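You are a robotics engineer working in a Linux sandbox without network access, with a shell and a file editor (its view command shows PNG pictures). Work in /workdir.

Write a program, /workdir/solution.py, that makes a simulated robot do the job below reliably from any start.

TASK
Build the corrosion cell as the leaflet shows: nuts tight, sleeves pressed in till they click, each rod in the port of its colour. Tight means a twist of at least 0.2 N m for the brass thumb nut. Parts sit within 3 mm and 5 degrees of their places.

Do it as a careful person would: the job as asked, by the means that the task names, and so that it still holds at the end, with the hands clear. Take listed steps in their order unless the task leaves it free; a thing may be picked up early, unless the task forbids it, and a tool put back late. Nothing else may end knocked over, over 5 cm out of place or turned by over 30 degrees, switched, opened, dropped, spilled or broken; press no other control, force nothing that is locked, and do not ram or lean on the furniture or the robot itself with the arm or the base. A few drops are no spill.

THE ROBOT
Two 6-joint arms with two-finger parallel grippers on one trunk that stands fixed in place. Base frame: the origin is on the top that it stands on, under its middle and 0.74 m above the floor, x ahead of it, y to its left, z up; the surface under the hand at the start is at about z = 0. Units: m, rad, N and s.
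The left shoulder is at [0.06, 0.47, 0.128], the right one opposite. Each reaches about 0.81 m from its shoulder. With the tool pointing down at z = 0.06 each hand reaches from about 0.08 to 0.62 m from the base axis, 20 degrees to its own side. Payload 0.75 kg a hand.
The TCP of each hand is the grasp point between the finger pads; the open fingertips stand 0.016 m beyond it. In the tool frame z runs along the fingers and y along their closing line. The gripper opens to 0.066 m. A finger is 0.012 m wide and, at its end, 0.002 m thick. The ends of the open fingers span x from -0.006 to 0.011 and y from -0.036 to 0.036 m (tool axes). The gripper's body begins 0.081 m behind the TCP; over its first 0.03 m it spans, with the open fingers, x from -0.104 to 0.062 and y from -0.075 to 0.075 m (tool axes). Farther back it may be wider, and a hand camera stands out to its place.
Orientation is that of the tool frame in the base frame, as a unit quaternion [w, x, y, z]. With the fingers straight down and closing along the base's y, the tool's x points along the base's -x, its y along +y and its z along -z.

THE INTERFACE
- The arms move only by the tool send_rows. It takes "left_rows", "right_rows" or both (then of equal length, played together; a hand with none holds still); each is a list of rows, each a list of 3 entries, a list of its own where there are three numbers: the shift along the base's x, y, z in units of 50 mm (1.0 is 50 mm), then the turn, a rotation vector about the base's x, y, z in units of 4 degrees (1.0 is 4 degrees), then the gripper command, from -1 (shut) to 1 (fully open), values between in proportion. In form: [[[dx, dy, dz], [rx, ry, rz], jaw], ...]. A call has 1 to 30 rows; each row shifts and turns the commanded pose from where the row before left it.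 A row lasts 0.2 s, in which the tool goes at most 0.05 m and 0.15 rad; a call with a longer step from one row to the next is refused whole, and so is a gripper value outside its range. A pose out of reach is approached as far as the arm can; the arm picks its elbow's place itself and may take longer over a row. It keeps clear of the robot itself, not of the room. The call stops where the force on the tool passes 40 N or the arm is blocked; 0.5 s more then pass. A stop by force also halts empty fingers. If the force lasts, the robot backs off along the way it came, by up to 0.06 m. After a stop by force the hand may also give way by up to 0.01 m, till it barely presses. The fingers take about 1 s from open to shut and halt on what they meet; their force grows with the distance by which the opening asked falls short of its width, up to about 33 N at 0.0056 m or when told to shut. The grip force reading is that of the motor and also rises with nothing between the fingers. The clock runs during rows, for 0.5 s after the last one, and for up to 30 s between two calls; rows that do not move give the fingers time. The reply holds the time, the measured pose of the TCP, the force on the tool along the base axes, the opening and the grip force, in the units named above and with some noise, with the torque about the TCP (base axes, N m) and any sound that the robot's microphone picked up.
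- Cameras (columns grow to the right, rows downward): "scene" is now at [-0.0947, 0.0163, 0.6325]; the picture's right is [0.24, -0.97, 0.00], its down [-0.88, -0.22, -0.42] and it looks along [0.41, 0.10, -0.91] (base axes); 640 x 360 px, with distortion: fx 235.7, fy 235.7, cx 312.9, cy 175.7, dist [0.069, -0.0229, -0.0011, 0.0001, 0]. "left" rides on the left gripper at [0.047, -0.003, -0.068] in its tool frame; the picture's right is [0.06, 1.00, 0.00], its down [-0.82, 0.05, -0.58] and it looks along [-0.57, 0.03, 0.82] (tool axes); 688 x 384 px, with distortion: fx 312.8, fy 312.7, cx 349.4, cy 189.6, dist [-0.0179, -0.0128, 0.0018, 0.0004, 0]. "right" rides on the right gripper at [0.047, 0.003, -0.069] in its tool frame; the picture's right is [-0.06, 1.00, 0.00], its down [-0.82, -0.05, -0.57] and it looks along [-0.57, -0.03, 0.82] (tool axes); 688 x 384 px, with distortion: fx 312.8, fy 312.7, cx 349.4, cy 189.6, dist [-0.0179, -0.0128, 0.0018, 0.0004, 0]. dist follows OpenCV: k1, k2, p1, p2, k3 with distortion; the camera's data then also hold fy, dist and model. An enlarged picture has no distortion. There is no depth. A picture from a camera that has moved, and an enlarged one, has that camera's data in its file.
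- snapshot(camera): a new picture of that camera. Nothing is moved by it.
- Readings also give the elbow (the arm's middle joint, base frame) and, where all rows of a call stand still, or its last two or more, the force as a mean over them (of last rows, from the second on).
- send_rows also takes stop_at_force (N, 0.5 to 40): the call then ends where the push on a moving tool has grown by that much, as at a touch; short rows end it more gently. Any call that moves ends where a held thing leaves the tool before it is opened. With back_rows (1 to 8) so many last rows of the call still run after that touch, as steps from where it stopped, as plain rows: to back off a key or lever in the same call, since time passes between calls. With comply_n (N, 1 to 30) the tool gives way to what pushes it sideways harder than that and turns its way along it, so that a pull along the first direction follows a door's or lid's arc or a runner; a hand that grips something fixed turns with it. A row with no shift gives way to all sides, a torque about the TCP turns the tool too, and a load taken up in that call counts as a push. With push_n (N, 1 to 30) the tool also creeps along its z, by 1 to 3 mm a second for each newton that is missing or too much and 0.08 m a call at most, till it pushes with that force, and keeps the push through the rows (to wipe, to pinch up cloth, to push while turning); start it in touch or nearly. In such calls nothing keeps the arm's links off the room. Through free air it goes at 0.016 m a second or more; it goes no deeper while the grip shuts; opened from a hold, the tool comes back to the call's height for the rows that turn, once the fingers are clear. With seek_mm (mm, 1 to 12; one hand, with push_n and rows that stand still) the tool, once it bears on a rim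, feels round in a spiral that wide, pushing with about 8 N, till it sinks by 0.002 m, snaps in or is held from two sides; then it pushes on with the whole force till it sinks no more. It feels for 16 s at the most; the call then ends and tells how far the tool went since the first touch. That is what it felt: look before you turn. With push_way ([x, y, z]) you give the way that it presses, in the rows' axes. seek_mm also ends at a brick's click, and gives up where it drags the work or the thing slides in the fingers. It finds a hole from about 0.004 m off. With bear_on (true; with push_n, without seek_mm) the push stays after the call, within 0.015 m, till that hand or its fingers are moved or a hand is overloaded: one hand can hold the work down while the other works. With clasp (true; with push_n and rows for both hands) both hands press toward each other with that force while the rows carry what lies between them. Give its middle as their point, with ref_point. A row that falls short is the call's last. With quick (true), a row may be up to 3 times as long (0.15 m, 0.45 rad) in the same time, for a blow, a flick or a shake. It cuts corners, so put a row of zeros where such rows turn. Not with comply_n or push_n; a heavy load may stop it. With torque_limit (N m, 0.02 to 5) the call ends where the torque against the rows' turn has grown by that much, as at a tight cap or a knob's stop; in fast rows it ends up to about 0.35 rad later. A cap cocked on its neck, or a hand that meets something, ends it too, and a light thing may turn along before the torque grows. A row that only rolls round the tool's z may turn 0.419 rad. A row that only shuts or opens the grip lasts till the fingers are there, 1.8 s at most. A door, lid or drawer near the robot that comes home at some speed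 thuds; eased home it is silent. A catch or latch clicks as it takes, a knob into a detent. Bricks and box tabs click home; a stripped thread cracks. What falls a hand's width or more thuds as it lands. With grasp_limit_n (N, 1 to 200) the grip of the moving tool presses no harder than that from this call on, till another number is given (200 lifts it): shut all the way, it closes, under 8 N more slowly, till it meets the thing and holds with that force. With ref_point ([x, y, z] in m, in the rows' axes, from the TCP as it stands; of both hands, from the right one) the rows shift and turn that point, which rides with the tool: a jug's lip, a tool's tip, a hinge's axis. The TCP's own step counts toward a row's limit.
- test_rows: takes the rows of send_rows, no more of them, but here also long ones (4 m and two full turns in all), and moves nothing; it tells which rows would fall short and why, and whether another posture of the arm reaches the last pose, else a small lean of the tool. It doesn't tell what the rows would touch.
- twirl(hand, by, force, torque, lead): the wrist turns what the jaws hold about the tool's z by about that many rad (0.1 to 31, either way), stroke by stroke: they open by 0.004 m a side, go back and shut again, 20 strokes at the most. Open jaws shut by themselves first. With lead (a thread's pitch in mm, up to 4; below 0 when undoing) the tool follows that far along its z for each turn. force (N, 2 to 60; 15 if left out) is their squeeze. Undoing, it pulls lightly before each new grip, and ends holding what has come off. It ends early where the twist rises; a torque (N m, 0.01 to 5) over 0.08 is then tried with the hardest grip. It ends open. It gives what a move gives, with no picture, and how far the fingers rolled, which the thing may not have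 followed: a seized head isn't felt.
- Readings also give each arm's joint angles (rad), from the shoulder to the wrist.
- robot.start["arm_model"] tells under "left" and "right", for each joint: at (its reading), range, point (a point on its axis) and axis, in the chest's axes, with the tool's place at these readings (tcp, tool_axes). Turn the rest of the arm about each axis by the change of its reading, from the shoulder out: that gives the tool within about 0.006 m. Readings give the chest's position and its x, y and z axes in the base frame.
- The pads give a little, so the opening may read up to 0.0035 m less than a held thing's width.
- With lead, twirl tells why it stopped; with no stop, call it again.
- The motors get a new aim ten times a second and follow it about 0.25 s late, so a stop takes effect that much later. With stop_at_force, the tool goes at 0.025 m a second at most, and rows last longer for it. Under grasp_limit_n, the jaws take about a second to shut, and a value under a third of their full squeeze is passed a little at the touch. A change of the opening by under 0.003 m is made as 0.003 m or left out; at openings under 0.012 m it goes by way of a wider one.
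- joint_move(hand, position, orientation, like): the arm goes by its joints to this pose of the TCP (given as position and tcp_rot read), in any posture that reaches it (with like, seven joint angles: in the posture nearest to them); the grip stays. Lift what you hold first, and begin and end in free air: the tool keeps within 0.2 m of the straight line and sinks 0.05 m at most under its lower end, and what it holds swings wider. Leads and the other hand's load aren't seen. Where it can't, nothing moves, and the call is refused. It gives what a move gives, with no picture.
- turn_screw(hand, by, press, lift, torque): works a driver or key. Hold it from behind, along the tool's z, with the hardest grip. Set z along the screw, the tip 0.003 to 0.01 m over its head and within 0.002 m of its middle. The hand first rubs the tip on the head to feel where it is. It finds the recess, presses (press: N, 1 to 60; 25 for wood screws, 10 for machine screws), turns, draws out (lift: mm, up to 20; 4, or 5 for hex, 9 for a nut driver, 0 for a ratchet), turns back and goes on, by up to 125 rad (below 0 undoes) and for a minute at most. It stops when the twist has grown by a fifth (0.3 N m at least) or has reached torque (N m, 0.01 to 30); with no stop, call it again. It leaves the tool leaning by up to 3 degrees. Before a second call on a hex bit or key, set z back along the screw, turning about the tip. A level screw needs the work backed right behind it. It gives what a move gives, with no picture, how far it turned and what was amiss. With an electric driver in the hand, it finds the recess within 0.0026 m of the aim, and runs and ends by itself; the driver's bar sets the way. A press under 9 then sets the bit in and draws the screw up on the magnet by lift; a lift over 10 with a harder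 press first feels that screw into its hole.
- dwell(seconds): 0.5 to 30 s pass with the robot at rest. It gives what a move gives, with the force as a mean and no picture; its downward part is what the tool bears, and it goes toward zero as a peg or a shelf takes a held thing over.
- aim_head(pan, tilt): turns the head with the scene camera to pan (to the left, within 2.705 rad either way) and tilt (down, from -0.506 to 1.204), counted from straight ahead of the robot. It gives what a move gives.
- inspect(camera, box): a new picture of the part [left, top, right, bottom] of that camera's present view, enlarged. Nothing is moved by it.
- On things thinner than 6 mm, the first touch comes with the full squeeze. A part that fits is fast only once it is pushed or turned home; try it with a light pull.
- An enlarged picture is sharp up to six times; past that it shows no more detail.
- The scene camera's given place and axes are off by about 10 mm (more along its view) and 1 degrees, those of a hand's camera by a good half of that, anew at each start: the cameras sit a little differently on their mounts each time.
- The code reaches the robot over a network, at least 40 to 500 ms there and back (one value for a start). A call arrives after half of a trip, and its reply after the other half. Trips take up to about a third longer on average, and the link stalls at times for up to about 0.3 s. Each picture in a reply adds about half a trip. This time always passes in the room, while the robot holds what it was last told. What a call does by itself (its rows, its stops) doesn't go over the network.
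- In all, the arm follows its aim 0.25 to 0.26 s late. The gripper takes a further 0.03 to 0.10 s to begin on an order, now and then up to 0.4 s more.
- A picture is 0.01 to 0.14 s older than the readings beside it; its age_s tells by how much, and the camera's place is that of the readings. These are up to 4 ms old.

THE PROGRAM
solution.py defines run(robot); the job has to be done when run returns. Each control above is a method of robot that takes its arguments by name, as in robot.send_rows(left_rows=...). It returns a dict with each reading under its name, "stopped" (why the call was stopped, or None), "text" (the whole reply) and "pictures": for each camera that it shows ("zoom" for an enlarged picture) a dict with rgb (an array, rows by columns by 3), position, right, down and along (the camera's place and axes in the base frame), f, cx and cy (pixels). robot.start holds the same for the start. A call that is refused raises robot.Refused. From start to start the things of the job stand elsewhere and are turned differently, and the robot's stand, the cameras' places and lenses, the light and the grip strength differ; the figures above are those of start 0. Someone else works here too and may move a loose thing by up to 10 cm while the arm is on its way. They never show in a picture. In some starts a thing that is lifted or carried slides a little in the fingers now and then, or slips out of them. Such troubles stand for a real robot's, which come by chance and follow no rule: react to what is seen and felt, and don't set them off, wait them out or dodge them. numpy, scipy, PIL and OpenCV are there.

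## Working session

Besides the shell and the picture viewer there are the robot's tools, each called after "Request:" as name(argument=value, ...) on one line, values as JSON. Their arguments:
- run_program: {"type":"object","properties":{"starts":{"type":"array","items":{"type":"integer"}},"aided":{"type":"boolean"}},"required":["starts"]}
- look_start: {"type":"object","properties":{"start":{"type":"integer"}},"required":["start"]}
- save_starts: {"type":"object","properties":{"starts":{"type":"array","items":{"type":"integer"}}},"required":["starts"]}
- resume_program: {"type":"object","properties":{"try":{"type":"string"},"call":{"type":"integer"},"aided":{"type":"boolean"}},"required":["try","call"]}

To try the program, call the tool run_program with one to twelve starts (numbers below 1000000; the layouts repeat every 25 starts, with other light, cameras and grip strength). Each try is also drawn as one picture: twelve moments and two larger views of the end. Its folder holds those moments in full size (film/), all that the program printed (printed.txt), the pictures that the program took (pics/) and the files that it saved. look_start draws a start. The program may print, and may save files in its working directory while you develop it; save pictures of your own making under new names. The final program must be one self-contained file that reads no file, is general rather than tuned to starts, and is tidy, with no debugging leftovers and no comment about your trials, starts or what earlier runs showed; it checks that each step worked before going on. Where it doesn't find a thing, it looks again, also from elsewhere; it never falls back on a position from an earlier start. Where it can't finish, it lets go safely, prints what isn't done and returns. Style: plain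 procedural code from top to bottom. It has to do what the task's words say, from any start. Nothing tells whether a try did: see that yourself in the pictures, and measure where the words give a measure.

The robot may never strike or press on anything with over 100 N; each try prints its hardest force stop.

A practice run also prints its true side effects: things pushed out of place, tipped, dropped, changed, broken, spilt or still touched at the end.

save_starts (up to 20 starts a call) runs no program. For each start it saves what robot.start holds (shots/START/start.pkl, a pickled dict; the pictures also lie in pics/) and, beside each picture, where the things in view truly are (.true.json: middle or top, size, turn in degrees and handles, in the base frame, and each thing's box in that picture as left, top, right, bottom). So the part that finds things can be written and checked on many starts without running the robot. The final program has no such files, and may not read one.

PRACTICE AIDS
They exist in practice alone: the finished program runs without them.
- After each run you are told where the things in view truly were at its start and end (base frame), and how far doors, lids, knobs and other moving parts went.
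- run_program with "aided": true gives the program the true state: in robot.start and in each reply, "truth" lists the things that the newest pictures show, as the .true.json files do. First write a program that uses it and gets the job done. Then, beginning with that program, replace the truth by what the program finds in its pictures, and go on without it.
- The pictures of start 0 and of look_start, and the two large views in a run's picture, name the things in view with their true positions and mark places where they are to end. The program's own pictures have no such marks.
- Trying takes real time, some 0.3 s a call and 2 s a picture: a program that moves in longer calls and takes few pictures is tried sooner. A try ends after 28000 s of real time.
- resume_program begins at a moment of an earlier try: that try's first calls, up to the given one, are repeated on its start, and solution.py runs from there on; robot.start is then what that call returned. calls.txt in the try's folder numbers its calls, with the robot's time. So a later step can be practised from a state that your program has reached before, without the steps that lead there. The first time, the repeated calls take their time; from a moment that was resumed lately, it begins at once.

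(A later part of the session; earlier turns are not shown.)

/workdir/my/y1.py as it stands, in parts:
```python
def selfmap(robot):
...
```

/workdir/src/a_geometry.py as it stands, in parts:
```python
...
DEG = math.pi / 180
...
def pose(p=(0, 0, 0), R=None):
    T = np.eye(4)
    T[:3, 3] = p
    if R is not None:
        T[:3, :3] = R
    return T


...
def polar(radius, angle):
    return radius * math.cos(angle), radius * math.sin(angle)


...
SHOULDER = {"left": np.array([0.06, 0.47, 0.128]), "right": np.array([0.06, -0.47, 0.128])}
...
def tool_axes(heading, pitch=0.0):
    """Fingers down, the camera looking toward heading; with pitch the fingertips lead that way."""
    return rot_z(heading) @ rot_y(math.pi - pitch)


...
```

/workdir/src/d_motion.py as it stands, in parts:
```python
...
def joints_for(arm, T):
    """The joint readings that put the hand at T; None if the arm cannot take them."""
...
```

```bash
cd /workdir && cat > my/t77.py <<'E'
exec(open('/workdir/my/dev.py').read())
import re
D=pickle.load(open('runs/053_start89/selfmap.pkl','rb')); rs=np.arange(0.28,0.065,-0.008)
tab={}
for side,b,z,pitch,rel,t in D:
    m=re.search(r'\(row (\d+): (.*?); short by ([\d.]+) m',t)
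    if not m: r,why=0.066,'-'
    else:
        k=int(m[1])-3; why='B' if "robot's body" in m[2] else 'j'+m[2][6] if 'joint' in m[2] else '?'
        r=rs[k]+float(m[3]) if k>0 else np.nan
    mr=0.066
    for x in np.arange(0.28,0.066,-0.001):
        T=pose((*(SHOULDER[side][:2]+polar(x,b*DEG)),z),tool_axes((b+rel)*DEG+0.01,pitch*DEG))
        if joints_for(dict(side=side,base=np.eye(4),offsets=np.zeros(6),shy=0.0),T) is None: mr=x; break
    tab.setdefault((b,pitch,rel),[]).append((z,r,why,mr))
print('z',[v[0] for v in next(iter(tab.values()))])
for k,v in tab.items():
    if k[2]==0 or k[0]==50: print(k,' '.join('%3.0f%s/%3.0f'%(r*1e3,w[-1],mr*1e3) for z,r,w,mr in v))
print(D[40][-1])
E
python3 my/t77.py
```

```text
z [0.015, 0.022, 0.029, 0.036, 0.045, 0.06, 0.08]
(-30, -45, 0) 110B/115 115B/119 121B/122 126B/125 129B/129 128B/131 128B/131
(-30, -30, 0) 114B/115 117B/119 120B/122 122B/125 126B/129 127B/131 127B/131
(-30, -15, 0) 120B/123 120B/123 121B/123 122B/125 123B/129 124B/131 124B/131
(-30, 0, 0) 169B/152 133B/148 133B/144 133B/144 128B/144 124B/144 121B/144
(0, -45, 0) 111B/115 116B/119 122B/122 127B/125 129B/129 129B/131 129B/131
(0, -30, 0) 116B/115 118B/119 121B/122 123B/125 127B/129 127B/131 127B/131
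(0, -15, 0) 124B/123 124B/123 124B/123 123B/125 124B/129 124B/131 124B/131
(0, 0, 0) 145B/152 137B/148 137B/144 136B/144 132B/144 126B/144 124B/144
(25, -45, 0) 113B/115 119B/119 125B/122 130B/125 132B/129 132B/131 132B/131
(25, -30, 0) 118B/115 121B/119 124B/122 127B/125 131B/129 131B/131 131B/131
(25, -15, 0) 125B/123 125B/123 125B/123 126B/125 127B/129 128B/131 128B/131
(25, 0, 0) 140B/152 139B/148 139B/144 138B/144 131B/144 129B/144 125B/144
(50, -45, -15) 121B/121 126B/124 132B/127 138B/130 138B/134 140B/136 140B/136
(50, -45, 0) 112B/115 117B/119 122B/122 127B/125 129B/129 129B/131 129B/131
(50, -45, 15) 110B/122 116B/125 122B/128 128B/131 130B/135 130B/137 130B/137
(50, -30, -15) 126B/121 129B/124 131B/127 134B/130 138B/134 138B/136 138B/136
(50, -30, 0) 115B/115 118B/119 121B/122 124B/125 128B/129 128B/131 128B/131
(50, -30, 15) 114B/122 117B/125 121B/128 124B/131 128B/135 128B/137 128B/137
(50, -15, -15) 135B/123 135B/124 135B/127 134B/130 134B/134 135B/136 135B/136
(50, -15, 0) 123B/123 123B/123 123B/123 123B/125 124B/129 125B/131 125B/131
(50, -15, 15) 122B/123 122B/125 122B/128 122B/131 124B/135 125B/137 125B/137
(50, 0, -15) 149B/152 149B/148 149B/143 148B/143 141B/143 137B/143 133B/143
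(50, 0, 0) 137B/152 137B/148 137B/144 136B/144 129B/144 126B/144 123B/144
(50, 0, 15) 139B/152 139B/148 139B/144 137B/144 130B/144 127B/144 123B/144
(75, -45, 0) 106B/115 112B/119 118B/122 123B/125 125B/129 125B/131 125B/131
(75, -30, 0) 112B/115 114B/119 117B/122 119B/125 122B/129 122B/131 122B/131
(75, -15, 0) 119B/123 119B/123 119B/123 118B/125 119B/129 119B/131 119B/131
(75, 0, 0) 156B/152 133B/148 133B/144 132B/144 128B/144 122B/144 118B/144
(100, -45, 0) nanB/115 nanB/119 nanB/122 nanB/125 nanB/129 nanB/131 nanB/131
(100, -30, 0) 116B/115 119B/119 122B/122 125B/125 128B/129 128B/131 128B/131
(100, -15, 0) 123B/123 123B/123 123B/123 123B/125 124B/129 125B/131 125B/131
(100, 0, 0) 168B/152 137B/148 137B/144 137B/144 133B/144 128B/144 124B/144
right hand would fall short: row 24, 25, 26, 27, 28, 29 (row 24: the arm would meet the robot's body; short by 0.01 m and 0.0 rad; no clear posture reaches the last pose from here)
```

```bash
cd /workdir && cat my/t76.py; cat my/e25.py | head -80; cat src/i_steps.py src/z_main.py
```

```text
exec(open('/workdir/my/dev.py').read())
def note(*a): pass
job=pickle.load(open('runs/052_start89/states/656.pkl','rb'))['job']; arm=job['arms'][0]; things=job['things']
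part=next(t for t in loose(things,'sleeve')); print(fmt(part['pose']),arm['offsets']*1e3,arm['bias']*1e3,arm['shy'],arm['slim']); arm['shy']=-1
around=obstacles(things,[part]); hold=HANDLING['sleeve']
for pitch in range(0,-60,-5):
  for h in (50,):
    T=grasp_pose(part['pose'],hold,h*DEG,pitch*DEG); row=[]
    for d in (0,0.01,0.025,0.045):
        B=backed_off(T,d); q=joints_for(arm,B)
        if q is None: row.append('none'); continue
        C=command_for(arm,q); p=C[:3,3]-SHOULDER['right']*(1,1,0)
        row.append('r%.0f z%.0f room %.0f clr %.0f st %.1f'%(np.hypot(*p[:2])*1e3,p[2]*1e3,room_at_base('right',q)*1e3,clearance('right',q,B,hand_points(arm,0.035),around)*1e3,strain(q)))
    print(pitch,h,*row,sep=' | ')
exec(open('/workdir/my/ed.py').read())
sub('c_vision','''def edge_scores(view,''','''def share_above_grain(view, model, T, others):
    """The share of a faint model's edge points at which the picture changes much more than it does round them."""
    points, tangents, _ = outline(model, T, view, others)
    if len(points) < 12:
        return 0.0
    pixels, normals = edge_normals(view, T, points, tangents)
    across = sample(view["rgb"], pixels[:, None] + normals[:, None] * np.arange(-24, 25)[:, None]).mean(2)
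    across = cv2.blur(np.log(across + 15), (1, 5))
    slope = abs(across[:, 2:] - across[:, :-2])
    return float((slope[:, 22:25].max(1) > 4 * np.median(slope)).mean())


def edge_scores(view,''')
sub('g_handle','''    if share < (0.3 if kind in SURE else 0.45) or "rod" in kind and not shows_colour(view, part, T):
        return None
''','''    note('  above grain %.2f'%share_above_grain(view, MODELS[kind], T, others)) if kind=='jar' else 0
    is_there = share_above_grain(view, MODELS[kind], T, others) > 0.3 if kind == "jar" else share > 0.42
    if not is_there or "rod" in kind and not shows_colour(view, part, T):
        return None
''')
sub('a_geometry','''RAIL = [(x, y, -0.078) for x in (-0.029, 0.029) for y in (-0.075, 0.0, 0.075)]
KEEP_OUT = 0.116        # the robot does not bring the gripper's rail nearer than this to the arm's base
''','''RAIL = [(x, y, -0.078) for x in (-0.029, 0.029) for y in (-0.075, 0.0, 0.075)]
FINGER_BACKS = [(0, -0.023, 0), (0, 0.023, 0)]
''')
sub('a_geometry','''def tool_axes(heading, pitch=0.0):''','''def room_at_base(side, q):
    """How much nearer the robot lets the gripper's rail and fingers come to the arm's own base."""
    x, y, z = (apply(forward(side, q), RAIL + FINGER_BACKS) - SHOULDER[side] * (1, 1, 0)).T
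    n = len(RAIL)
    least = np.r_[np.where(z[:n] < 0.178, 0.116, 0), np.interp(z[n:], (0.015, 0.05, 0.1, 0.12), (0.118, 0.133, 0.133, 0))]
    return (np.hypot(x, y) - least).min()


def tool_axes(heading, pitch=0.0):''')
sub('d_motion','''    rail = apply(T, RAIL) - SHOULDER[arm["side"]]
    if ((np.hypot(rail[:, 0], rail[:, 1]) < KEEP_OUT) & (rail[:, 2] < 0.05)).any():
        return None
    return q - arm["offsets"]
''','''    q = q - arm["offsets"]
    return None if reach_of(arm, T) < 0.27 and room_at_base(arm["side"], q) < arm["shy"] else q
''')
sub('h_survey','''def reach_of(arm, T):
    return length((T[:3, 3] - SHOULDER[arm["side"]])[:2])


''','')
sub('d_motion','''def joints_for(arm, T):''','''def reach_of(arm, T):
    return length((T[:3, 3] - SHOULDER[arm["side"]])[:2])


def joints_for(arm, T):''')
sub('d_motion','''"slim": 0.0,''','''"slim": 0.0, "shy": 0.0,''')
sub('g_handle','''    if length((hand_at(arm) - T)[:3, 3]) > 0.004:
        raise''','''    if length((hand_at(arm) - T)[:3, 3]) > 0.004:
        if "robot's body" in arm["reply"]["text"]:
            arm["shy"] += 3 * MM
        raise''')
# ---------------------------------------------------------------- putting a part in its place

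def look_at_cell(arm, heading=0.0):
    """Views the cell from above and measures where it stands."""
    mark = cell_mark(arm["things"])
    travel(arm, viewpoint(arm, apply(the(arm["things"], "stand")["pose"], (0, 0, 0.08)), 0.24, heading))
    locate(arm, mark, 0.012)


def check_seated(arm, part, seat):
    """Looks whether a part that was let go sits on its seat, and if so makes it part of the cell."""
    things, kind = arm["things"], part["kind"]
    stand, pinch = the(things, "stand"), (0, 0, HANDLING[kind]["height"])
    for heading in (None, 0.0, 1.6)[1 if MODELS[kind]["radius"] > 0.02 else 0:]:
        part["pose"] = stand["pose"] @ seat
        if heading is not None:
            travel(arm, viewpoint(arm, apply(part["pose"], pinch), 0.2, heading))
        if kind != "lid":
            locate(arm, cell_mark(things), 0.008)
        part["pose"] = stand["pose"] @ seat
        T = measure(arm, part, 0.008)
        if T is not None:
            error = apply(T, pinch) - apply(part["pose"], pinch)
            note('seated',part['name'],error*1e3)
            if length(error[:2]) < 3 * MM and abs(error[2]) < 3 * MM:
                x, y, _ = apply(inverse(part["pose"]), T[:3, 3])
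                part["seat"] = seat @ pose((x, y, 0)) if kind == "jar" else seat
                return
    part["pose"] = T
    raise Trouble("the %s does not sit in its place" % part["name"])


def install(arm, part, how, seat):
    """Takes a loose part and puts it on its seat, which is given in the stand's frame."""
    things, kind = arm["things"], part["kind"]
    stand, handling = the(things, "stand"), HANDLING[kind]
    if kind == "lid":
        look_at_cell(arm)
    pick(arm, part, how, aslant=fallen(part["pose"]))
    seat = seat @ turned_to_suit(arm, stand["pose"] @ seat)
    travel(arm, raised(stand["pose"] @ seat, handling["rise"]) @ inverse(arm["grip"]))
    see_load(arm)
    if kind != "lid":
        locate(arm, cell_mark(things), 0.012)
    before = clicks(arm)
    lower(arm, stand["pose"] @ seat, handling["entry"], handling["rest"])
    if kind == "sleeve" and how[2] < 7 * DEG:
        press(arm, stand["pose"] @ seat @ inverse(arm["grip"]), before)
    let_go(arm)
    part["fast"] = clicks(arm) > before if kind == "sleeve" else kind != "nut"
    if clicks(arm) < before:
        in_port(things, "sleeve", seat)["fast"] = False
    check_seated(arm, part, raised(seat, 0.0 if part["fast"] else handling["rest"]))


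def in_turn(job, parts, seats):
    """The parts, led by the one for the first seat, in such an order that one hand reaches each part and its seat."""
    cell = the(job["things"], "stand")["pose"]
    costs = [[min(max(0, reach_of(arm, part["pose"]) - 0.5) ** 2 + 3 * max(0, reach_of(arm, cell @ seat) - 0.5) ** 2
                  for arm in job["arms"]) for part in parts] for seat in seats]
    return [parts[i] for i in linear_sum_assignment(costs)[1]]


def free_places(job, part, room):
    """Places on the bench, well apart, with this much room for a part; those that both hands reach come first."""
    points, places = lattice(0.12, 0.48, -0.36, 0.36, 0, 0, 0.03), []
    points = points[distances(points + 0.01 * UP, obstacles(job["things"], [part])) > room]
    for point in sorted(points, key=lambda p: max(reach_of(arm, pose(p)) for arm in job["arms"])):
        places += [point] if all(length(point - place) > 0.1 for place in places) else []
    return places


def bring_nearer(job, part, seat):
    """Moves a part to a free place on the bench from which it can be brought to its seat. Returns whether it could."""
    arms = job["arms"]
    for point in free_places(job, part, MODELS[part["kind"]]["radius"] + 0.025)[:6]:
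        place = upright(*point, yaw_of(part["pose"]))
        cost, arm, how = plan_grasp(arms, part, place)
        if cost < math.inf and plan_grasp(arms, dict(part, pose=place, tried=[]), seat)[0] < math.inf:
            note('PLAN','NEARER',arm['side'],np.array(how[1:])/DEG,cost,fmt(place))
            pick(arm, part, how)
            set_down(arm, place @ turned_to_suit(arm, place))
            part["tried"] = []
            return True
    return False


def handy_lies(job, part, places):
    """Poses in which a small part can be laid on one of these places such that a hand can stand it up from there."""
    kind, hold, around, lies = part["kind"], HANDLING[part["kind"]], obstacles(job["things"], [part]), []
    for place in places:
        costs = []
        for heading in HEADINGS[::2]:
            T = resting(kind, rot_z(heading) @ rot_y(math.pi / 2), place)
            if distances(load_points(kind, T)[:, :3], around).min() > 0.015:
                hands = [grasp_pose(T, hold, heading, -0.75), grasp_pose(T, hold, heading + math.pi, 0.75)]
                costs.append((min(aslant_cost(arm, hold, hand, around) for arm in job["arms"] for hand in hands), T))
        lies += [T for cost, T in costs if cost < min(cost for cost, _ in costs) + 1]
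    return lies


def rescue(job, part):
    """Moves a small part that has fallen or is hard to get at to a free place. Returns whether it could.

    The part is stood up if the hand can turn that far, else laid down or left on its head. A rod is always laid down.
    """
    kind, places = part["kind"], (free_places(job, part, 0.07) + free_places(job, part, 0.04))[:5]
    for tilt in (90,) if "rod" in kind else (0, 90, 180):
        targets = handy_lies(job, part, places) if tilt == 90 else [resting(kind, rot_y(tilt * DEG), p) for p in places]
        cost, arm, how, target = plan_righting(job["arms"], part, targets, usual_holds(kind) + other_holds(kind))
        note('PLAN','RESCUE',part['name'],fmt(part['pose']),cost,arm and (arm['side'],how[0]["height"],np.array(how[1:])/DEG,fmt(target)))
        if cost < math.inf:
            pick(arm, part, how, aslant=True)
            part["home"], part["tried"] = target @ turned_to_suit(arm, target), []
            set_down(arm, part["home"])
            return True
    return False


def plan_install(arms, part, seat):
    """The cost of bringing a part straight to its seat, the arm for it and its grip."""
    if not fallen(part["pose"]):
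        return plan_grasp(arms, part, seat)
    return plan_righting(arms, part, [seat], usual_holds(part["kind"]) if "rod" in part["kind"] else [])[:3]


def make_handier(job, part, seat):
    """Moves a part that no hand can bring straight to its seat. Returns whether it could."""
    if fallen(part["pose"]):
        return rescue(job, part)
    return "rod" not in part["kind"] and (bring_nearer(job, part, seat) or part["kind"] in SMALL and rescue(job, part))


def cut_margins(job, level):
    """Gives up some of the room that is kept round the leaflet and, at the second level, round the grippers."""
    the(job["things"], "leaflet")["doubt"] = -SPARE if level else 0.0
    for arm in job["arms"]:
        arm["slim"] = 0.7 * SPARE if level > 1 else 0.0


def install_next(job, name, seats):
    """Puts one of the loose parts of this name on the first of the seats that are left for them."""
    things = job["things"]
    find(job, things)
    parts = in_turn(job, [thing for thing in things if thing["name"] == name and thing["seat"] is None], seats)
    parts = [part for part in parts if lowest(part["kind"], part["pose"]) > 0.08] or parts
    seat = the(things, "stand")["pose"] @ seats[0]
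    for level in range(3):
        cut_margins(job, level)
        for _ in range(3):
            for part in parts:
                cost, arm, how = plan_install(job["arms"], part, seat)
                note('PLAN',part['name'],arm and arm['side'],how and np.array(how[1:])/DEG,cost,level)
                if cost < math.inf:
                    return install(arm, part, how, seats[0])
            if not any(make_handier(job, part, seat) for part in parts):
                break
    for part in parts:
        part["pose"] = None
    raise Trouble("no hand can bring the %s to its place" % name)


# ---------------------------------------------------------------- working on a part in the cell

def upright_hand(job, part, opening, pose_of, turns):
    """The arm, and heading and pitch, with which a hand works on a part of the cell as nearly upright as can be."""
    around, options = obstacles(job["things"], [part]), []
    for arm in job["arms"]:
        for pitch in np.arange(9) * 1.5 * DEG:
            for heading in bearing(arm["side"], part["pose"][:3, 3]) + np.array(turns):
                T = pose_of(part, heading, pitch)
                cost = pose_cost(arm, [T, backed_off(T, HOVER)], opening, around)
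                options.append((cost + 12 * pitch, len(options), arm, heading, pitch))
    cost, _, arm, heading, pitch = min(options)
    note('UPRIGHT',part['name'],arm['side'],heading/DEG,pitch/DEG,cost)
    if cost == math.inf:
        raise Trouble("no hand reaches the %s in its place" % part["name"])
    return arm, heading, pitch


def hover_over(job, part, opening, pose_of, turns):
    """Brings a hand over a part of the cell, measures the cell, and returns the arm, its heading and its pitch."""
    find(job, job["things"])
    arm, heading, pitch = upright_hand(job, part, opening, pose_of, turns)
    arm["opening"] = opening
    travel(arm, backed_off(pose_of(part, heading, pitch), HOVER))
    locate(arm, cell_mark(job["things"]), 0.012)
    return arm, heading, pitch


# ---------------------------------------------------------------- the sleeves

# The height, on each part, of the face that the fingertips press on, and their opening for it.
PRESSING = {"sleeve": (0.0225, 0.0125), "rod": (0.113, 0.008), "long rod": (0.131, 0.008)}


def in_port(things, kind, seat):
    """The sleeve or rod that sits on the axis of a seat, or None."""
    seated = [thing for thing in things if kind in thing["kind"] and thing["seat"] is not None]
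    return next((thing for thing in seated if apart(thing["seat"], seat) < 0.01), None)


def press(arm, T, before):
    """Pushes straight down, ever harder, till one more click is heard or the hand sinks past T."""
    start = arm["q"].copy()
    for force in np.arange(9, 39, 3):
        if clicks(arm) > before or hand_at(arm)[2, 3] < T[2, 3] - 0.003 or length(arm["force"]) > 36:
            return
        if play(arm, [start - force * levers(arm, start)[:, 2] / STIFFNESS] * 2):
            return
        note('press',force,(hand_at(arm)[:3,3]-T[:3,3])*1e3,arm['force'],arm['width'])


def fingertips_on(part, heading, pitch):
    R = tool_axes(heading, pitch)
    return pose(apply(part["pose"], (0, 0, PRESSING[part["kind"]][0])) - R @ TIP, R)


def press_home(job, sleeve):
    """Presses with the fingertips on a sleeve that stands in its port, or on the cap of the rod in it."""
    part = in_port(job["things"], "rod", sleeve["seat"]) or sleeve
    arm, heading, pitch = hover_over(job, part, PRESSING[part["kind"]][1], fingertips_on, HEADINGS)
    T, before = fingertips_on(part, heading, pitch), clicks(arm)
    close_in(arm, raised(T, 0.005 if part is sleeve else 0.013))
    dip(arm, hand_at(arm)[2, 3] - T[2, 3] + 0.002)
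    press(arm, T, before)
    glide(arm, hand_at(arm))
    lift(arm, 0.05)
    if clicks(arm) > before:
        sleeve["fast"] = True


# ---------------------------------------------------------------- the nuts

LEAD = 1.25 * MM / (2 * math.pi)    # the thread's way for each rad
SNUG, TIGHT, FIRM = 0.1, 0.22, 0.3      # twists in N m; the task asks for 0.2
NUT_OPENING = 0.037


def on_nut(nut, heading, pitch):
    return grasp_pose(nut["pose"], HANDLING["nut"], heading, pitch) @ pose((PAD_MIDDLE, 0, 0))


def nut_height(nut):
    return nut["seat"][2, 3] - NUT_SEAT * MM


def set_nut_height(things, nut, height):
    nut["seat"] = raised(nut["seat"], float(np.clip(height, 0, HANDLING["nut"]["rest"])) - nut_height(nut))
    nut["pose"] = the(things, "stand")["pose"] @ nut["seat"]


def surround_nut(job, nut):
    """Puts open fingers round a nut on its stud. Returns the arm and the angles between which its hand can roll."""
    arm, heading, pitch = hover_over(job, nut, NUT_OPENING + 0.003, on_nut, [0.0])
    arm["hold"] = HANDLING["nut"]
    close_in(arm, on_nut(nut, heading, pitch))
    around, body, span = obstacles(job["things"], [nut]), hand_points(arm, NUT_OPENING)[-len(BODY_POINTS):], []
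    for sign in (-1, 1):
        postures = [np.r_[arm["aim"][:5], sign * a] for a in np.arange(0.5, 2.65, 0.15)]
        free = [clearance(arm["side"], q, hand_at(arm, q), body, around) > 0.012 for q in postures]
        span.append(postures[max(0, (free + [False]).index(False) - 1)][5])
    note('span',span)
    return arm, span


def regrip(arm, nut, angle, force):
    """Lets go of the nut, rolls back to an angle, follows the nut down and grips it again at the right height."""
    above = lambda: hand_at(arm)[2, 3] - on_nut(nut, 0.0, 0.0)[2, 3]
    set_opening(arm, NUT_OPENING)
    if roll(arm, angle):
        raise Trouble("the fingers met something beside a nut")
    for _ in range(3):
        for attempt in range(4):
            if not -3 * MM < above() < (1.2 + 0.6 * attempt) * MM:
                note('   off by %.1f'%(above()*1e3),(arm['q']-arm['aim'])*1e3)
                learn_sag(arm, 1.0 if attempt else 0.0)
                dip(arm, above() - np.sign(above()) * 0.5 * MM)
        shut(arm, force)
        note('regrip',(hand_at(arm)[:3,3]-on_nut(nut,0,0)[:3,3])*1e3,arm['width'],arm['reply'][arm['side']+'_grip_force'])
        if grips(arm) and abs(above()) < 4 * MM:
            return
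        set_opening(arm, NUT_OPENING)
    raise Trouble("the fingers lost a nut")


def turn_nut(arm, nut, angle, step, **limit):
    """Rolls the gripped nut on by an angle. Returns whether the twist reached the limit on the way."""
    start, height = arm["q"][5], nut_height(nut)
    set_nut_height(arm["things"], nut, height - angle * LEAD)
    stopped = roll(arm, arm["aim"][5] + angle, step, **limit)
    note('turned %.2f of %.2f'%(arm['q'][5]-start,angle),limit,'lag %.1f torque %.2f'%((arm['aim'][5]-arm['q'][5])*1e3,arm['reply'][arm['side']+'_ft_torque'][2]),arm['force'],(hand_at(arm)[:3,3]-on_nut(nut,0,0)[:3,3])*1e3)
    set_nut_height(arm["things"], nut, height - (arm["q"][5] - start) * LEAD)
    if not grips(arm) or stopped and "torque" not in stopped:
        raise Trouble("the fingers lost a nut")
    return bool(stopped)


def leave_nut(arm):
    set_opening(arm, NUT_OPENING)
    lift(arm, 0.05)


def run_down(job, nut):
    """Spins a nut down, with a light grip, till it is a little above the lid, which one nut alone would tilt."""
    arm, (low, high) = surround_nut(job, nut)
    while nut_height(nut) > 1.4 * MM:
        angle = min(high - low, (nut_height(nut) - 1.2 * MM) / LEAD)
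        regrip(arm, nut, max(low, min(-angle / 2, high - angle)), 14)
        turn_nut(arm, nut, angle, 0.4)
    leave_nut(arm)


def snug_down(job, nut):
    """Turns a nut till it bears on the lid."""
    arm, (low, high) = surround_nut(job, nut)
    for _ in range(math.ceil(30 / (high - low))):
        regrip(arm, nut, low, 200)
        if turn_nut(arm, nut, high - low, 0.3, torque_limit=SNUG):
            return leave_nut(arm)
    raise Trouble("a nut does not come down on the lid")


def tighten(job, nut):
    """Turns a nut in short strokes, since slipping fingers drag the cell, till it is tight, and then a little more."""
    arm, _ = surround_nut(job, nut)
    for _ in range(12):
        regrip(arm, nut, -0.5, 200)
        if turn_nut(arm, nut, 0.8, 0.1, torque_limit=TIGHT):
            nut["fast"] = True
            turn_nut(arm, nut, 0.45, 0.08, torque_limit=FIRM)
            return leave_nut(arm)
    raise Trouble("a nut does not get tight")
# ---------------------------------------------------------------- the job

def persist(job, step, *arguments, tries=5):
    """Carries out a step; after trouble it frees the hands and begins the step again."""
    for attempt in range(tries):
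        try:
            for arm in job["arms"] if attempt else ():
                back_off(arm)
            note('STEP',step.__name__,[a for a in arguments if isinstance(a,str)],checkpoint(job))
            return step(job, *arguments)
        except (Trouble, job["robot"].Refused) as trouble:
            note('TROUBLE',trouble,trouble_picture(job))
            print("Trouble:", trouble)
    raise Trouble("a step failed %d times" % tries)


def install_all(job, name, places):
    """Puts the parts of a name on their seats, given in mm in the stand's frame."""
    seats = [pose(np.array(place) * MM) for place in places]
    for done in range(len(seats) - sum(t["name"] == name and t["seat"] is None for t in job["things"]), len(seats)):
        persist(job, install_next, name, seats[done:], tries=10)


def press_sleeves(job):
    """Presses on the sleeves, on those in doubt first, till there has been a click for every one."""
    sleeves, arm = [thing for thing in job["things"] if thing["kind"] == "sleeve"], job["arms"][0]
    for also_fast in (False, False, True):
        for sleeve in sleeves:
            if clicks(arm) < len(sleeves) and (also_fast or not sleeve["fast"]):
                persist(job, press_home, sleeve, tries=3)
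    for sleeve in sleeves:
        sleeve["fast"] = sleeve["fast"] or clicks(arm) >= len(sleeves)


def build_cell(job):
    """The leaflet's steps, in their order."""
    things = job["things"]
    of_kind = lambda kind: [thing for thing in things if thing["kind"] == kind]
    install_all(job, "jar", [(0, 0, JAR_SEAT)])
    install_all(job, "gasket", [(*the(things, "jar")["seat"][:2, 3] / MM, GASKET_SEAT)])
    install_all(job, "lid", [(0, 0, LID_SEAT)])

    install_all(job, "nut", [(x, y, NUT_SEAT) for x, y in STUDS])
    if len(loose(things, "sleeve")) == len(PORTS):
        for step in (run_down, snug_down, tighten):
            for nut in of_kind("nut"):
                persist(job, step, nut)

    install_all(job, "sleeve", [(x, y, LID_SEAT + z - SPIGOT) for _, (x, y, z) in PORTS[::-1]])
    press_sleeves(job)

    for colour in dict(PORTS):
        install_all(job, colour + " rod", [(x, y, ROD_SEAT) for c, (x, y, _) in PORTS if c == colour])
    press_sleeves(job)


def new_job(robot):
    things, sounds = new_things(), []
    right, left = (new_arm(robot, side, things, sounds) for side in ("right", "left"))
    right["other"], left["other"] = left, right
    return {"robot": robot, "things": things, "arms": [right, left], "eye": np.eye(4),
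            "tint": tint_of(robot.start["pictures"]["scene"])}


def clear_the_view(job):
    """Lifts the hands well over the bench, of which nothing is known yet, and turns the head toward it."""
    for arm in job["arms"]:
        if hand_at(arm)[2, 3] < 0.3:
            play_freely(arm, [arm["aim"] - SHOULDER_JOINT * a for a in (0.1, 0.2, 0.3)])
        park(arm)
    job["robot"].aim_head(pan=0.0, tilt=1.0)


def clear_the_hands(job):
    """Puts back what a hand still holds, and lifts the hands away."""
    for arm in job["arms"]:
        if arm["load"] is not None:
            back_off(arm)
        park(arm)


def free_the_hands(job):
    """The last resort for a hand that cannot put its load back."""
    for arm in job["arms"]:
        if arm["load"] is not None:
            set_down_here(arm)
        park(arm)


def run(robot):
    job = new_job(robot)
    try:
        persist(job, clear_the_view)
        persist(job, calibrate_all)
        build_cell(job)
    except Trouble as trouble:
        print("Stopped:", trouble)
    for step, tries in ((clear_the_hands, 3), (free_the_hands, 1)):
        try:
            persist(job, step, tries=tries)
            break
        except Trouble as trouble:
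            print("Stopped:", trouble)
    else:
        print("The hands are not clear.")
    parts = [thing for thing in job["things"] if thing["kind"] in HANDLING]
    undone = [part["name"] + (" not in place" if part["seat"] is None else " not fast")
              for part in parts if part["seat"] is None or not part["fast"]]
    print("Not done: " + ", ".join(undone) if undone else "The cell is built.")
```

```bash
cd /workdir && python3 my/t76.py; cat src/b_parts.py
```

```text
(136.2 -376.1 -0.5 | tilt 0.00 0.00 yaw -0.00) [  0.     0.93   4.79 -54.44   8.89 -25.32] [-1.35 -3.88 -0.58 -0.79  1.73  0.89] 0.003 0.0
0 | 50 | none | none | none | r129 z75 room -19 clr -11 st 0.3
-5 | 50 | none | r132 z39 room -10 clr -2 st 0.5 | r133 z54 room -9 clr -1 st 0.3 | r134 z74 room -8 clr 1 st 0.0
-10 | 50 | r132 z29 room -3 clr 3 st 0.4 | r134 z39 room -2 clr 6 st 0.2 | r136 z54 room -1 clr 10 st 0.0 | r139 z73 room 2 clr 13 st 0.0
-15 | 50 | r133 z28 room 5 clr 3 st 0.1 | r136 z38 room 4 clr 6 st 0.0 | r139 z52 room 2 clr 20 st 0.0 | r144 z72 room 7 clr 26 st 0.0
-20 | 50 | r134 z27 room 7 clr 3 st 0.0 | r137 z37 room 6 clr 7 st 0.0 | r142 z51 room 5 clr 21 st 0.0 | r149 z70 room 12 clr 38 st 0.0
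-25 | 50 | r135 z26 room 8 clr 3 st 0.0 | r139 z36 room 8 clr 8 st 0.0 | r145 z49 room 9 clr 22 st 0.0 | r153 z68 room 16 clr 41 st 0.0
-30 | 50 | r136 z26 room 9 clr 3 st 0.0 | r141 z34 room 10 clr 8 st 0.0 | r148 z48 room 12 clr 22 st 0.0 | r158 z65 room 20 clr 42 st 0.0
-35 | 50 | r137 z25 room 10 clr 3 st 0.0 | r142 z33 room 12 clr 9 st 0.0 | r151 z46 room 15 clr 23 st 0.0 | r162 z62 room 24 clr 43 st 0.0
-40 | 50 | r137 z24 room 11 clr 2 st 0.0 | r143 z32 room 14 clr 10 st 0.0 | r153 z43 room 18 clr 24 st 0.0 | r165 z59 room 28 clr 44 st 0.0
-45 | 50 | r138 z23 room 12 clr 2 st 0.0 | r145 z30 room 16 clr 10 st 0.0 | r155 z41 room 22 clr 25 st 0.0 | r169 z55 room 31 clr 44 st 0.0
-50 | 50 | r138 z22 room 12 clr -1 st 0.0 | r146 z28 room 17 clr 5 st 0.0 | r157 z38 room 25 clr 15 st 0.0 | r172 z52 room 34 clr 28 st 0.0
-55 | 50 | r138 z21 room 13 clr -14 st 0.0 | r147 z27 room 19 clr -9 st 0.0 | r159 z36 room 27 clr -0 st 0.0 | r175 z48 room 39 clr 11 st 0.0
# ---------------------------------------------------------------- the parts
# Sizes in mm, from the middle of each part's foot.

STUDS = [polar(65, a * DEG) for a in (0, 125, -125)]
PORTS = [("green", (0, 0, 28.2))] + [
    (colour, polar(33, a * DEG) + (10.0,))
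    for colour, a in (("red", 72), ("red", 288), ("yellow", 216), ("blue", 144), ("purple", 0))]
JAR_SEAT, GASKET_SEAT, LID_SEAT, NUT_SEAT, ROD_SEAT = 9, 83, 94, 104, 31
SPIGOT = 9
KEYED = ("stand", "lid")
SMALL = ("nut", "sleeve", "rod", "long rod")
RACK_DEPTH = 36 * MM
RACK_SLOTS = (np.arange(6) - 2.5) * 46 * MM


def part_model(rims, flanks, solids, tubes=None, faint=6.0):
    """Edges to be seen, and tubes (x, y, z0, z1, outer radius, inner radius) to keep clear of."""
    tubes = [s + (-99,) for s in solids] if tubes is None else tubes
    rims, flanks, solids, tubes = ([tuple(v * MM for v in e) for e in es] for es in (rims, flanks, solids, tubes))
    return {"rims": rims, "flanks": flanks, "solids": solids, "tubes": np.array(tubes), "faint": faint,
            "middle": float(np.mean([r[2] for r in rims])), "top": max(t[3] for t in tubes),
            "radius": max(math.hypot(t[0], t[1]) + t[4] for t in tubes)}


def rod_kind(colour):
    return "long rod" if colour == "green" else "rod"


def rod_model(shaft):
    """A shaft of this length under a chamfered cap with a pin."""
    return part_model(
        [(0, 0, shaft + 26, 7.15), (0, 0, shaft + 25.2, 7.95), (0, 0, shaft + 1, 7.95), (0, 0, 3.6, 3.97)],
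        [(0, 0, shaft + 2, shaft + 24, 7.95), (0, 0, 5, shaft - 1, 3.97)],
        [(0, 0, 3, shaft + 1, 3.9), (0, 0, shaft + 1, shaft + 25.2, 7.9), (0, 0, shaft + 25, shaft + 26, 7.05),
         (0, 0, shaft + 26, shaft + 36, 3)])


MODELS = {
    "stand": part_model([(0, 0, 15.4, 77.4), (0, 0, 15.4, 52)] + [(x, y, 120, 3) for x, y in STUDS],
                        [(x, y, 22, 116, 3.95) for x, y in STUDS],
                        [(0, 0, 0, 15.4, 77.4)] + [(x, y, 0, 119, 3.95) for x, y in STUDS], faint=5.0),
    "jar": part_model([(0, 0, 81.5, 50), (0, 0, 81.5, 47.1), (0, 0, 0.3, 50), (0, 0, 3, 47.1)],
                      [(0, 0, 5, 78, 50)], [], [(0, 0, 0, 82, 50, 47), (0, 0, 0, 3, 50, -99)], faint=2.5),
    "gasket": part_model([(0, 0, 10.9, 55.8), (0, 0, 10.9, 43.8)], [], [], [(0, 0, 0, 11, 56, 44)]),
    "lid": part_model([(0, 0, 10, 78.1), (0, 0, 28.2, 13.7)] + [(x, y, 10, 13.83) for _, (x, y, _) in PORTS[1:]]
                      + [(x, y, 9.5, 4.5) for x, y in STUDS], [],
                      [(0, 0, 0, 9.5, 78), (0, 0, 0, 28.2, 13.9)]),
    "nut": part_model([(0, 0, 15.5, 13), (0, 0, 15.5, 5.1), (0, 0, 14.7, 4.3), (0, 0, 4.2, 13.5), (0, 0, 0, 8.1),
                       (0, 0, 0, 4.9), (0, 0, 0.8, 4.1)], [(0, 0, 5.5, 14, 13.4)],
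                      [(0, 0, 4.5, 15, 13.0), (0, 0, 0, 4.5, 8)], [(0, 0, 0, 16, 13.8, -99)]),
    "sleeve": part_model([(0, 0, 22.4, 10.45), (0, 0, 22.1, 4.3), (0, 0, 9.3, 10.45), (0, 0, 0.5, 6.7),
                          (0, 0, 0.2, 4.6)], [(0, 0, 10, 21.5, 10.5), (0, 0, 3, 8, 7)],
                         [(0, 0, 9, 22.4, 10.35), (0, 0, 1.5, 9, 6.9)]),
    "rod": rod_model(87),
    "long rod": rod_model(105),
}

# How each part is handled: the height of the pinch on the part, how far the fingertips reach past it,
# its distance from the part's axis, the width there, the opening before, and how far the part is lifted;
# then the heights over its seat at which it arrives, at which it enters and at which it comes to rest.
SIZES = ("height", "depth", "aside", "width", "opening", "lift", "rise", "entry", "rest")
HANDLING = {
    kind: dict(zip(SIZES, np.array(mm) * MM), kind=kind, lengthwise=False, cost=0.0) for kind, mm in {
        "jar": (70, 10, 48.5, 3, 24, 40, 128, 6.4, 0), "gasket": (6.5, 4, 50, 12, 26, 40, 54, 8, 0),
        "lid": (20.5, 6, 0, 28, 44, 40, 50, 26, 0), "nut": (11, 6, 0, 27, 42, 40, 52, 16, 7.5),
        "sleeve": (17, 5, 0, 21, 35, 40, 52, 9, 1), "rod": (106, 7, 0, 16, 28, 55, 101, 87, 1),
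        "long rod": (123, 8, 0, 16, 28, 55, 119, 105, 1)}.items()}


def usual_holds(kind):
    """How a part is held to be put on its seat; a ring may be pinched by its near or its far side."""
    hold = HANDLING[kind]
    return [hold, dict(hold, aside=-hold["aside"])] if hold["aside"] else [hold]


def other_holds(kind):
    """How else a small part may be held to be moved: a rod by its shaft, the others by their ends."""
    hold, top = dict(HANDLING[kind], cost=1.5), MODELS[kind]["top"]
    if "rod" in kind:
        return [dict(hold, height=height, depth=0.004, width=0.008, opening=0.022) for height in (0.07, 0.045, 0.02)]
    return [dict(hold, height=top / 2, depth=0.007, width=top, opening=top + 0.014, lengthwise=True)]


def overlap(hold):
    """How far the fingers reach down a part."""
    return MODELS[hold["kind"]]["top"] - hold["height"] + hold["depth"]


def lowest(kind, T):
    """The height of a part's lowest point."""
    if kind not in SMALL or not fallen(T):
        return T[2, 3]
    return min(T[2, 3] + z * T[2, 2] - radius * math.sin(tilt_of(T))
               for _, _, z0, z1, radius in MODELS[kind]["solids"] for z in (z0, z1))


def head_of(kind, T):
    """The middle of the thick piece by which a small part is seen and held."""
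    return apply(T, (0, 0, HANDLING[kind]["height"] - 4 * MM))


def resting(kind, R, place):
    """The pose of a small part that is turned by R and rests with its head over a place."""
    T = pose(place - head_of(kind, pose(R=R)), R)
    return raised(T, place[2] - lowest(kind, T))


def new_things():
    """Everything on the bench. A thing's pose is None till it is found, its seat till it is part of the cell."""
    kinds = ["leaflet", "rack", "stand", "jar", "gasket", "lid"] + ["nut"] * len(STUDS) + ["sleeve"] * len(PORTS)
    things = [{"kind": kind, "name": kind} for kind in kinds]
    things += [{"kind": rod_kind(colour), "name": colour + " rod", "colour": colour} for colour, _ in PORTS]
    return [dict(thing, pose=None, doubt=0.035, seat=np.eye(4) if thing["kind"] == "stand" else None,
                 fast=False, tried=[]) for thing in things]


def loose(things, kind):
    """The things of a kind that are not yet part of the cell."""
    return [thing for thing in things if kind in thing["kind"] and thing["seat"] is None]


def the(things, kind):
    return next(thing for thing in things if thing["kind"] == kind)


def cell_mark(things):
    """The part by which the cell is best seen."""
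    return the(things, "stand" if loose(things, "lid") else "lid")


def set_pose(things, part, T):
    """Gives a part a new pose, or None; the parts of the cell move as one."""
    part["pose"] = T
    if part["seat"] is not None:
        for thing in things:
            if thing["seat"] is not None:
                thing["pose"] = None if T is None else T @ inverse(part["seat"]) @ thing["seat"]


# ---------------------------------------------------------------- keeping clear

FULL_OPENING = 66 * MM
SPARE = 6 * MM      # by so much the balls that cover the gripper's body exceed it
TIP = np.array([2.5, 0.0, 16.0]) * MM
FINGER_EDGES = np.array([[(7.5, 1.73, 16), (14.91, 17.79, -20)], [(7.5, -0.08, 16), (-2.5, -0.08, 16)],
                         [(-2.5, -0.08, 16), (-18.71, 4.6, -30)]]) * MM
ROBOT_FEET = [(0, 0, 0, 0.03, 0.055, -1), (0, 0, 0, 0.13, 0.045, -1)] + [
    (x, y, 0, top, radius, -1) for x, y, _ in SHOULDER.values() for top, radius in ((0.02, 0.112), (0.16, 0.062))]
MAST = (pose((-0.08, 0, 0.36), rot_y(-0.31)), (0.035, 0.035, 0.3))
SURROUNDINGS = [(pose(middle), (1.0, 1.0, 0.25)) for middle in ((0, 1.64, 0), (0, -1.64, 0), (-1.18, 0, 0))]


def finger_section(h):
    """Least and most x and y of a shut finger, h mm behind its tip."""
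    return -2.5 - 0.352 * h, 7.5 + 0.21 * h + 0.4 * max(0, h - 48), 0.1 * h, min(1.7 + 0.446 * h, 14 + 0.13 * h)


def lattice(x0, x1, y0, y1, z0, z1, step):
    axes = [np.linspace(a, b, int(math.ceil((b - a) / step)) + 1) for a, b in ((x0, x1), (y0, y1), (z0, z1))]
    return np.stack(np.meshgrid(*axes), -1).reshape(-1, 3)


def padded(points, margin):
    return np.c_[points, np.full(len(points), margin)] * MM


FINGER_POINTS = np.vstack([padded(lattice(*finger_section(h), 16 - h, 16 - h, 5 + 0.1 * h), 0.06 * h)
                           for h in (0, 5, 11, 18, 26, 35, 45, 55, 66, 78)])
BODY_POINTS = np.vstack([
    padded(lattice(-18, 18, -68, 68, -84, -71, 13), 11), padded(lattice(-20, 10, -12, 12, -190, -100, 30), 24),
    padded(lattice(34, 54, 0, 0, -79, -79, 10), 18), padded(lattice(-92, -48, -12, 12, -122, -106, 24), 21)])


def hand_points(arm, opening):
    """Balls (x, y, z, radius) that cover the gripper, in the tool's frame."""
    finger = FINGER_POINTS + (0, opening / 2, 0, 0)
    return np.vstack([finger, finger * (1, -1, 1, 1), BODY_POINTS - (0, 0, 0, arm["slim"])])


def load_points(kind, grip):
    """Balls that cover a part held at this pose in the tool's frame."""
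    points = []
    for x, y, z0, z1, radius, _ in MODELS[kind]["tubes"]:
        a = np.linspace(0, 2 * math.pi, 24 if radius > 0.02 else 6, endpoint=False)
        for z in np.linspace(z0, z1, 2 + int((z1 - z0) / 0.015)):
            points.append(np.c_[x + radius * np.cos(a), y + radius * np.sin(a), np.full(len(a), z)])
    points = apply(grip, np.vstack(points))
    return np.c_[points, np.full(len(points), 0.005)]


def obstacles(things, without=()):
    """Upright tubes and boxes (pose, half sizes) for the robot, the things on the bench and what may stand by it."""
    tubes, boxes = list(ROBOT_FEET), [MAST] + SURROUNDINGS
    for thing in things:
        T, pad = thing["pose"], thing["doubt"]
        if any(thing is other for other in without) or T is None:
            continue
        if thing["kind"] == "leaflet":
            boxes.append((T @ pose((0.088, 0, 0.125), rot_y(0.548)), np.add((0.012, 0.22, 0.158), pad)))
            boxes.append((T @ pose((0.14, 0, 0.04)), np.add((0.08, 0.21, 0.05), pad)))
        elif thing["kind"] == "rack":
            boxes.append((T @ pose((0, 0, 0.02)), (0.021 + pad, 0.139 + pad, 0.023)))
        else:
            for x, y, z0, z1, outer, inner in MODELS[thing["kind"]]["tubes"]:
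                low, high = apply(T, [(x, y, z0), (x, y, z1)])
                if tilt_of(T) < 0.3:
                    tubes.append((*(low[:2] + high[:2]) / 2, low[2], high[2] + pad / 3, outer + pad, inner - pad))
                else:
                    boxes.append((pose((low + high) / 2, T[:3, :3]), (outer, outer, (z1 - z0) / 2)))
    return np.array(tubes), boxes


def distances(points, around):
    """Distance from each point to the nearest obstacle, the bench's top included."""
    tubes, boxes = around
    r = np.hypot(points[:, :1] - tubes[:, 0], points[:, 1:2] - tubes[:, 1])
    a = np.maximum(r - tubes[:, 4], tubes[:, 5] - r)
    b = np.maximum(points[:, 2:3] - tubes[:, 3], tubes[:, 2] - points[:, 2:3])
    nearest = np.where((a > 0) & (b > 0), np.hypot(a, b), np.maximum(a, b)).min(1)
    for T, half in boxes:
        e = abs((points - T[:3, 3]) @ T[:3, :3]) - half
        nearest = np.minimum(nearest, np.linalg.norm(np.maximum(e, 0), axis=1) + np.minimum(e.max(1), 0))
    return nearest


def clearance(side, q, T, balls, around):
    """The least gap between the obstacles and the forearm at q or the balls of the hand at T."""
    R = rot_z(q[0]) @ rot_y(q[1])
    elbow = SHOULDER[side] + R @ UPPER_ARM
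    forearm = elbow + np.outer((0, 0.1, 0.15, 0.2, 0.25, 0.3), (R @ rot_y(q[2]))[:, 2])
    points = np.vstack([apply(T, balls[:, :3]), forearm])
    radii = np.r_[balls[:, 3], np.full(len(forearm), 0.042)]
    over_bench = (points[:, 2] - radii + np.where(radii < 0.003, 0.006, 0)).min()
    return min(over_bench, (distances(points, around) - radii).min())
```

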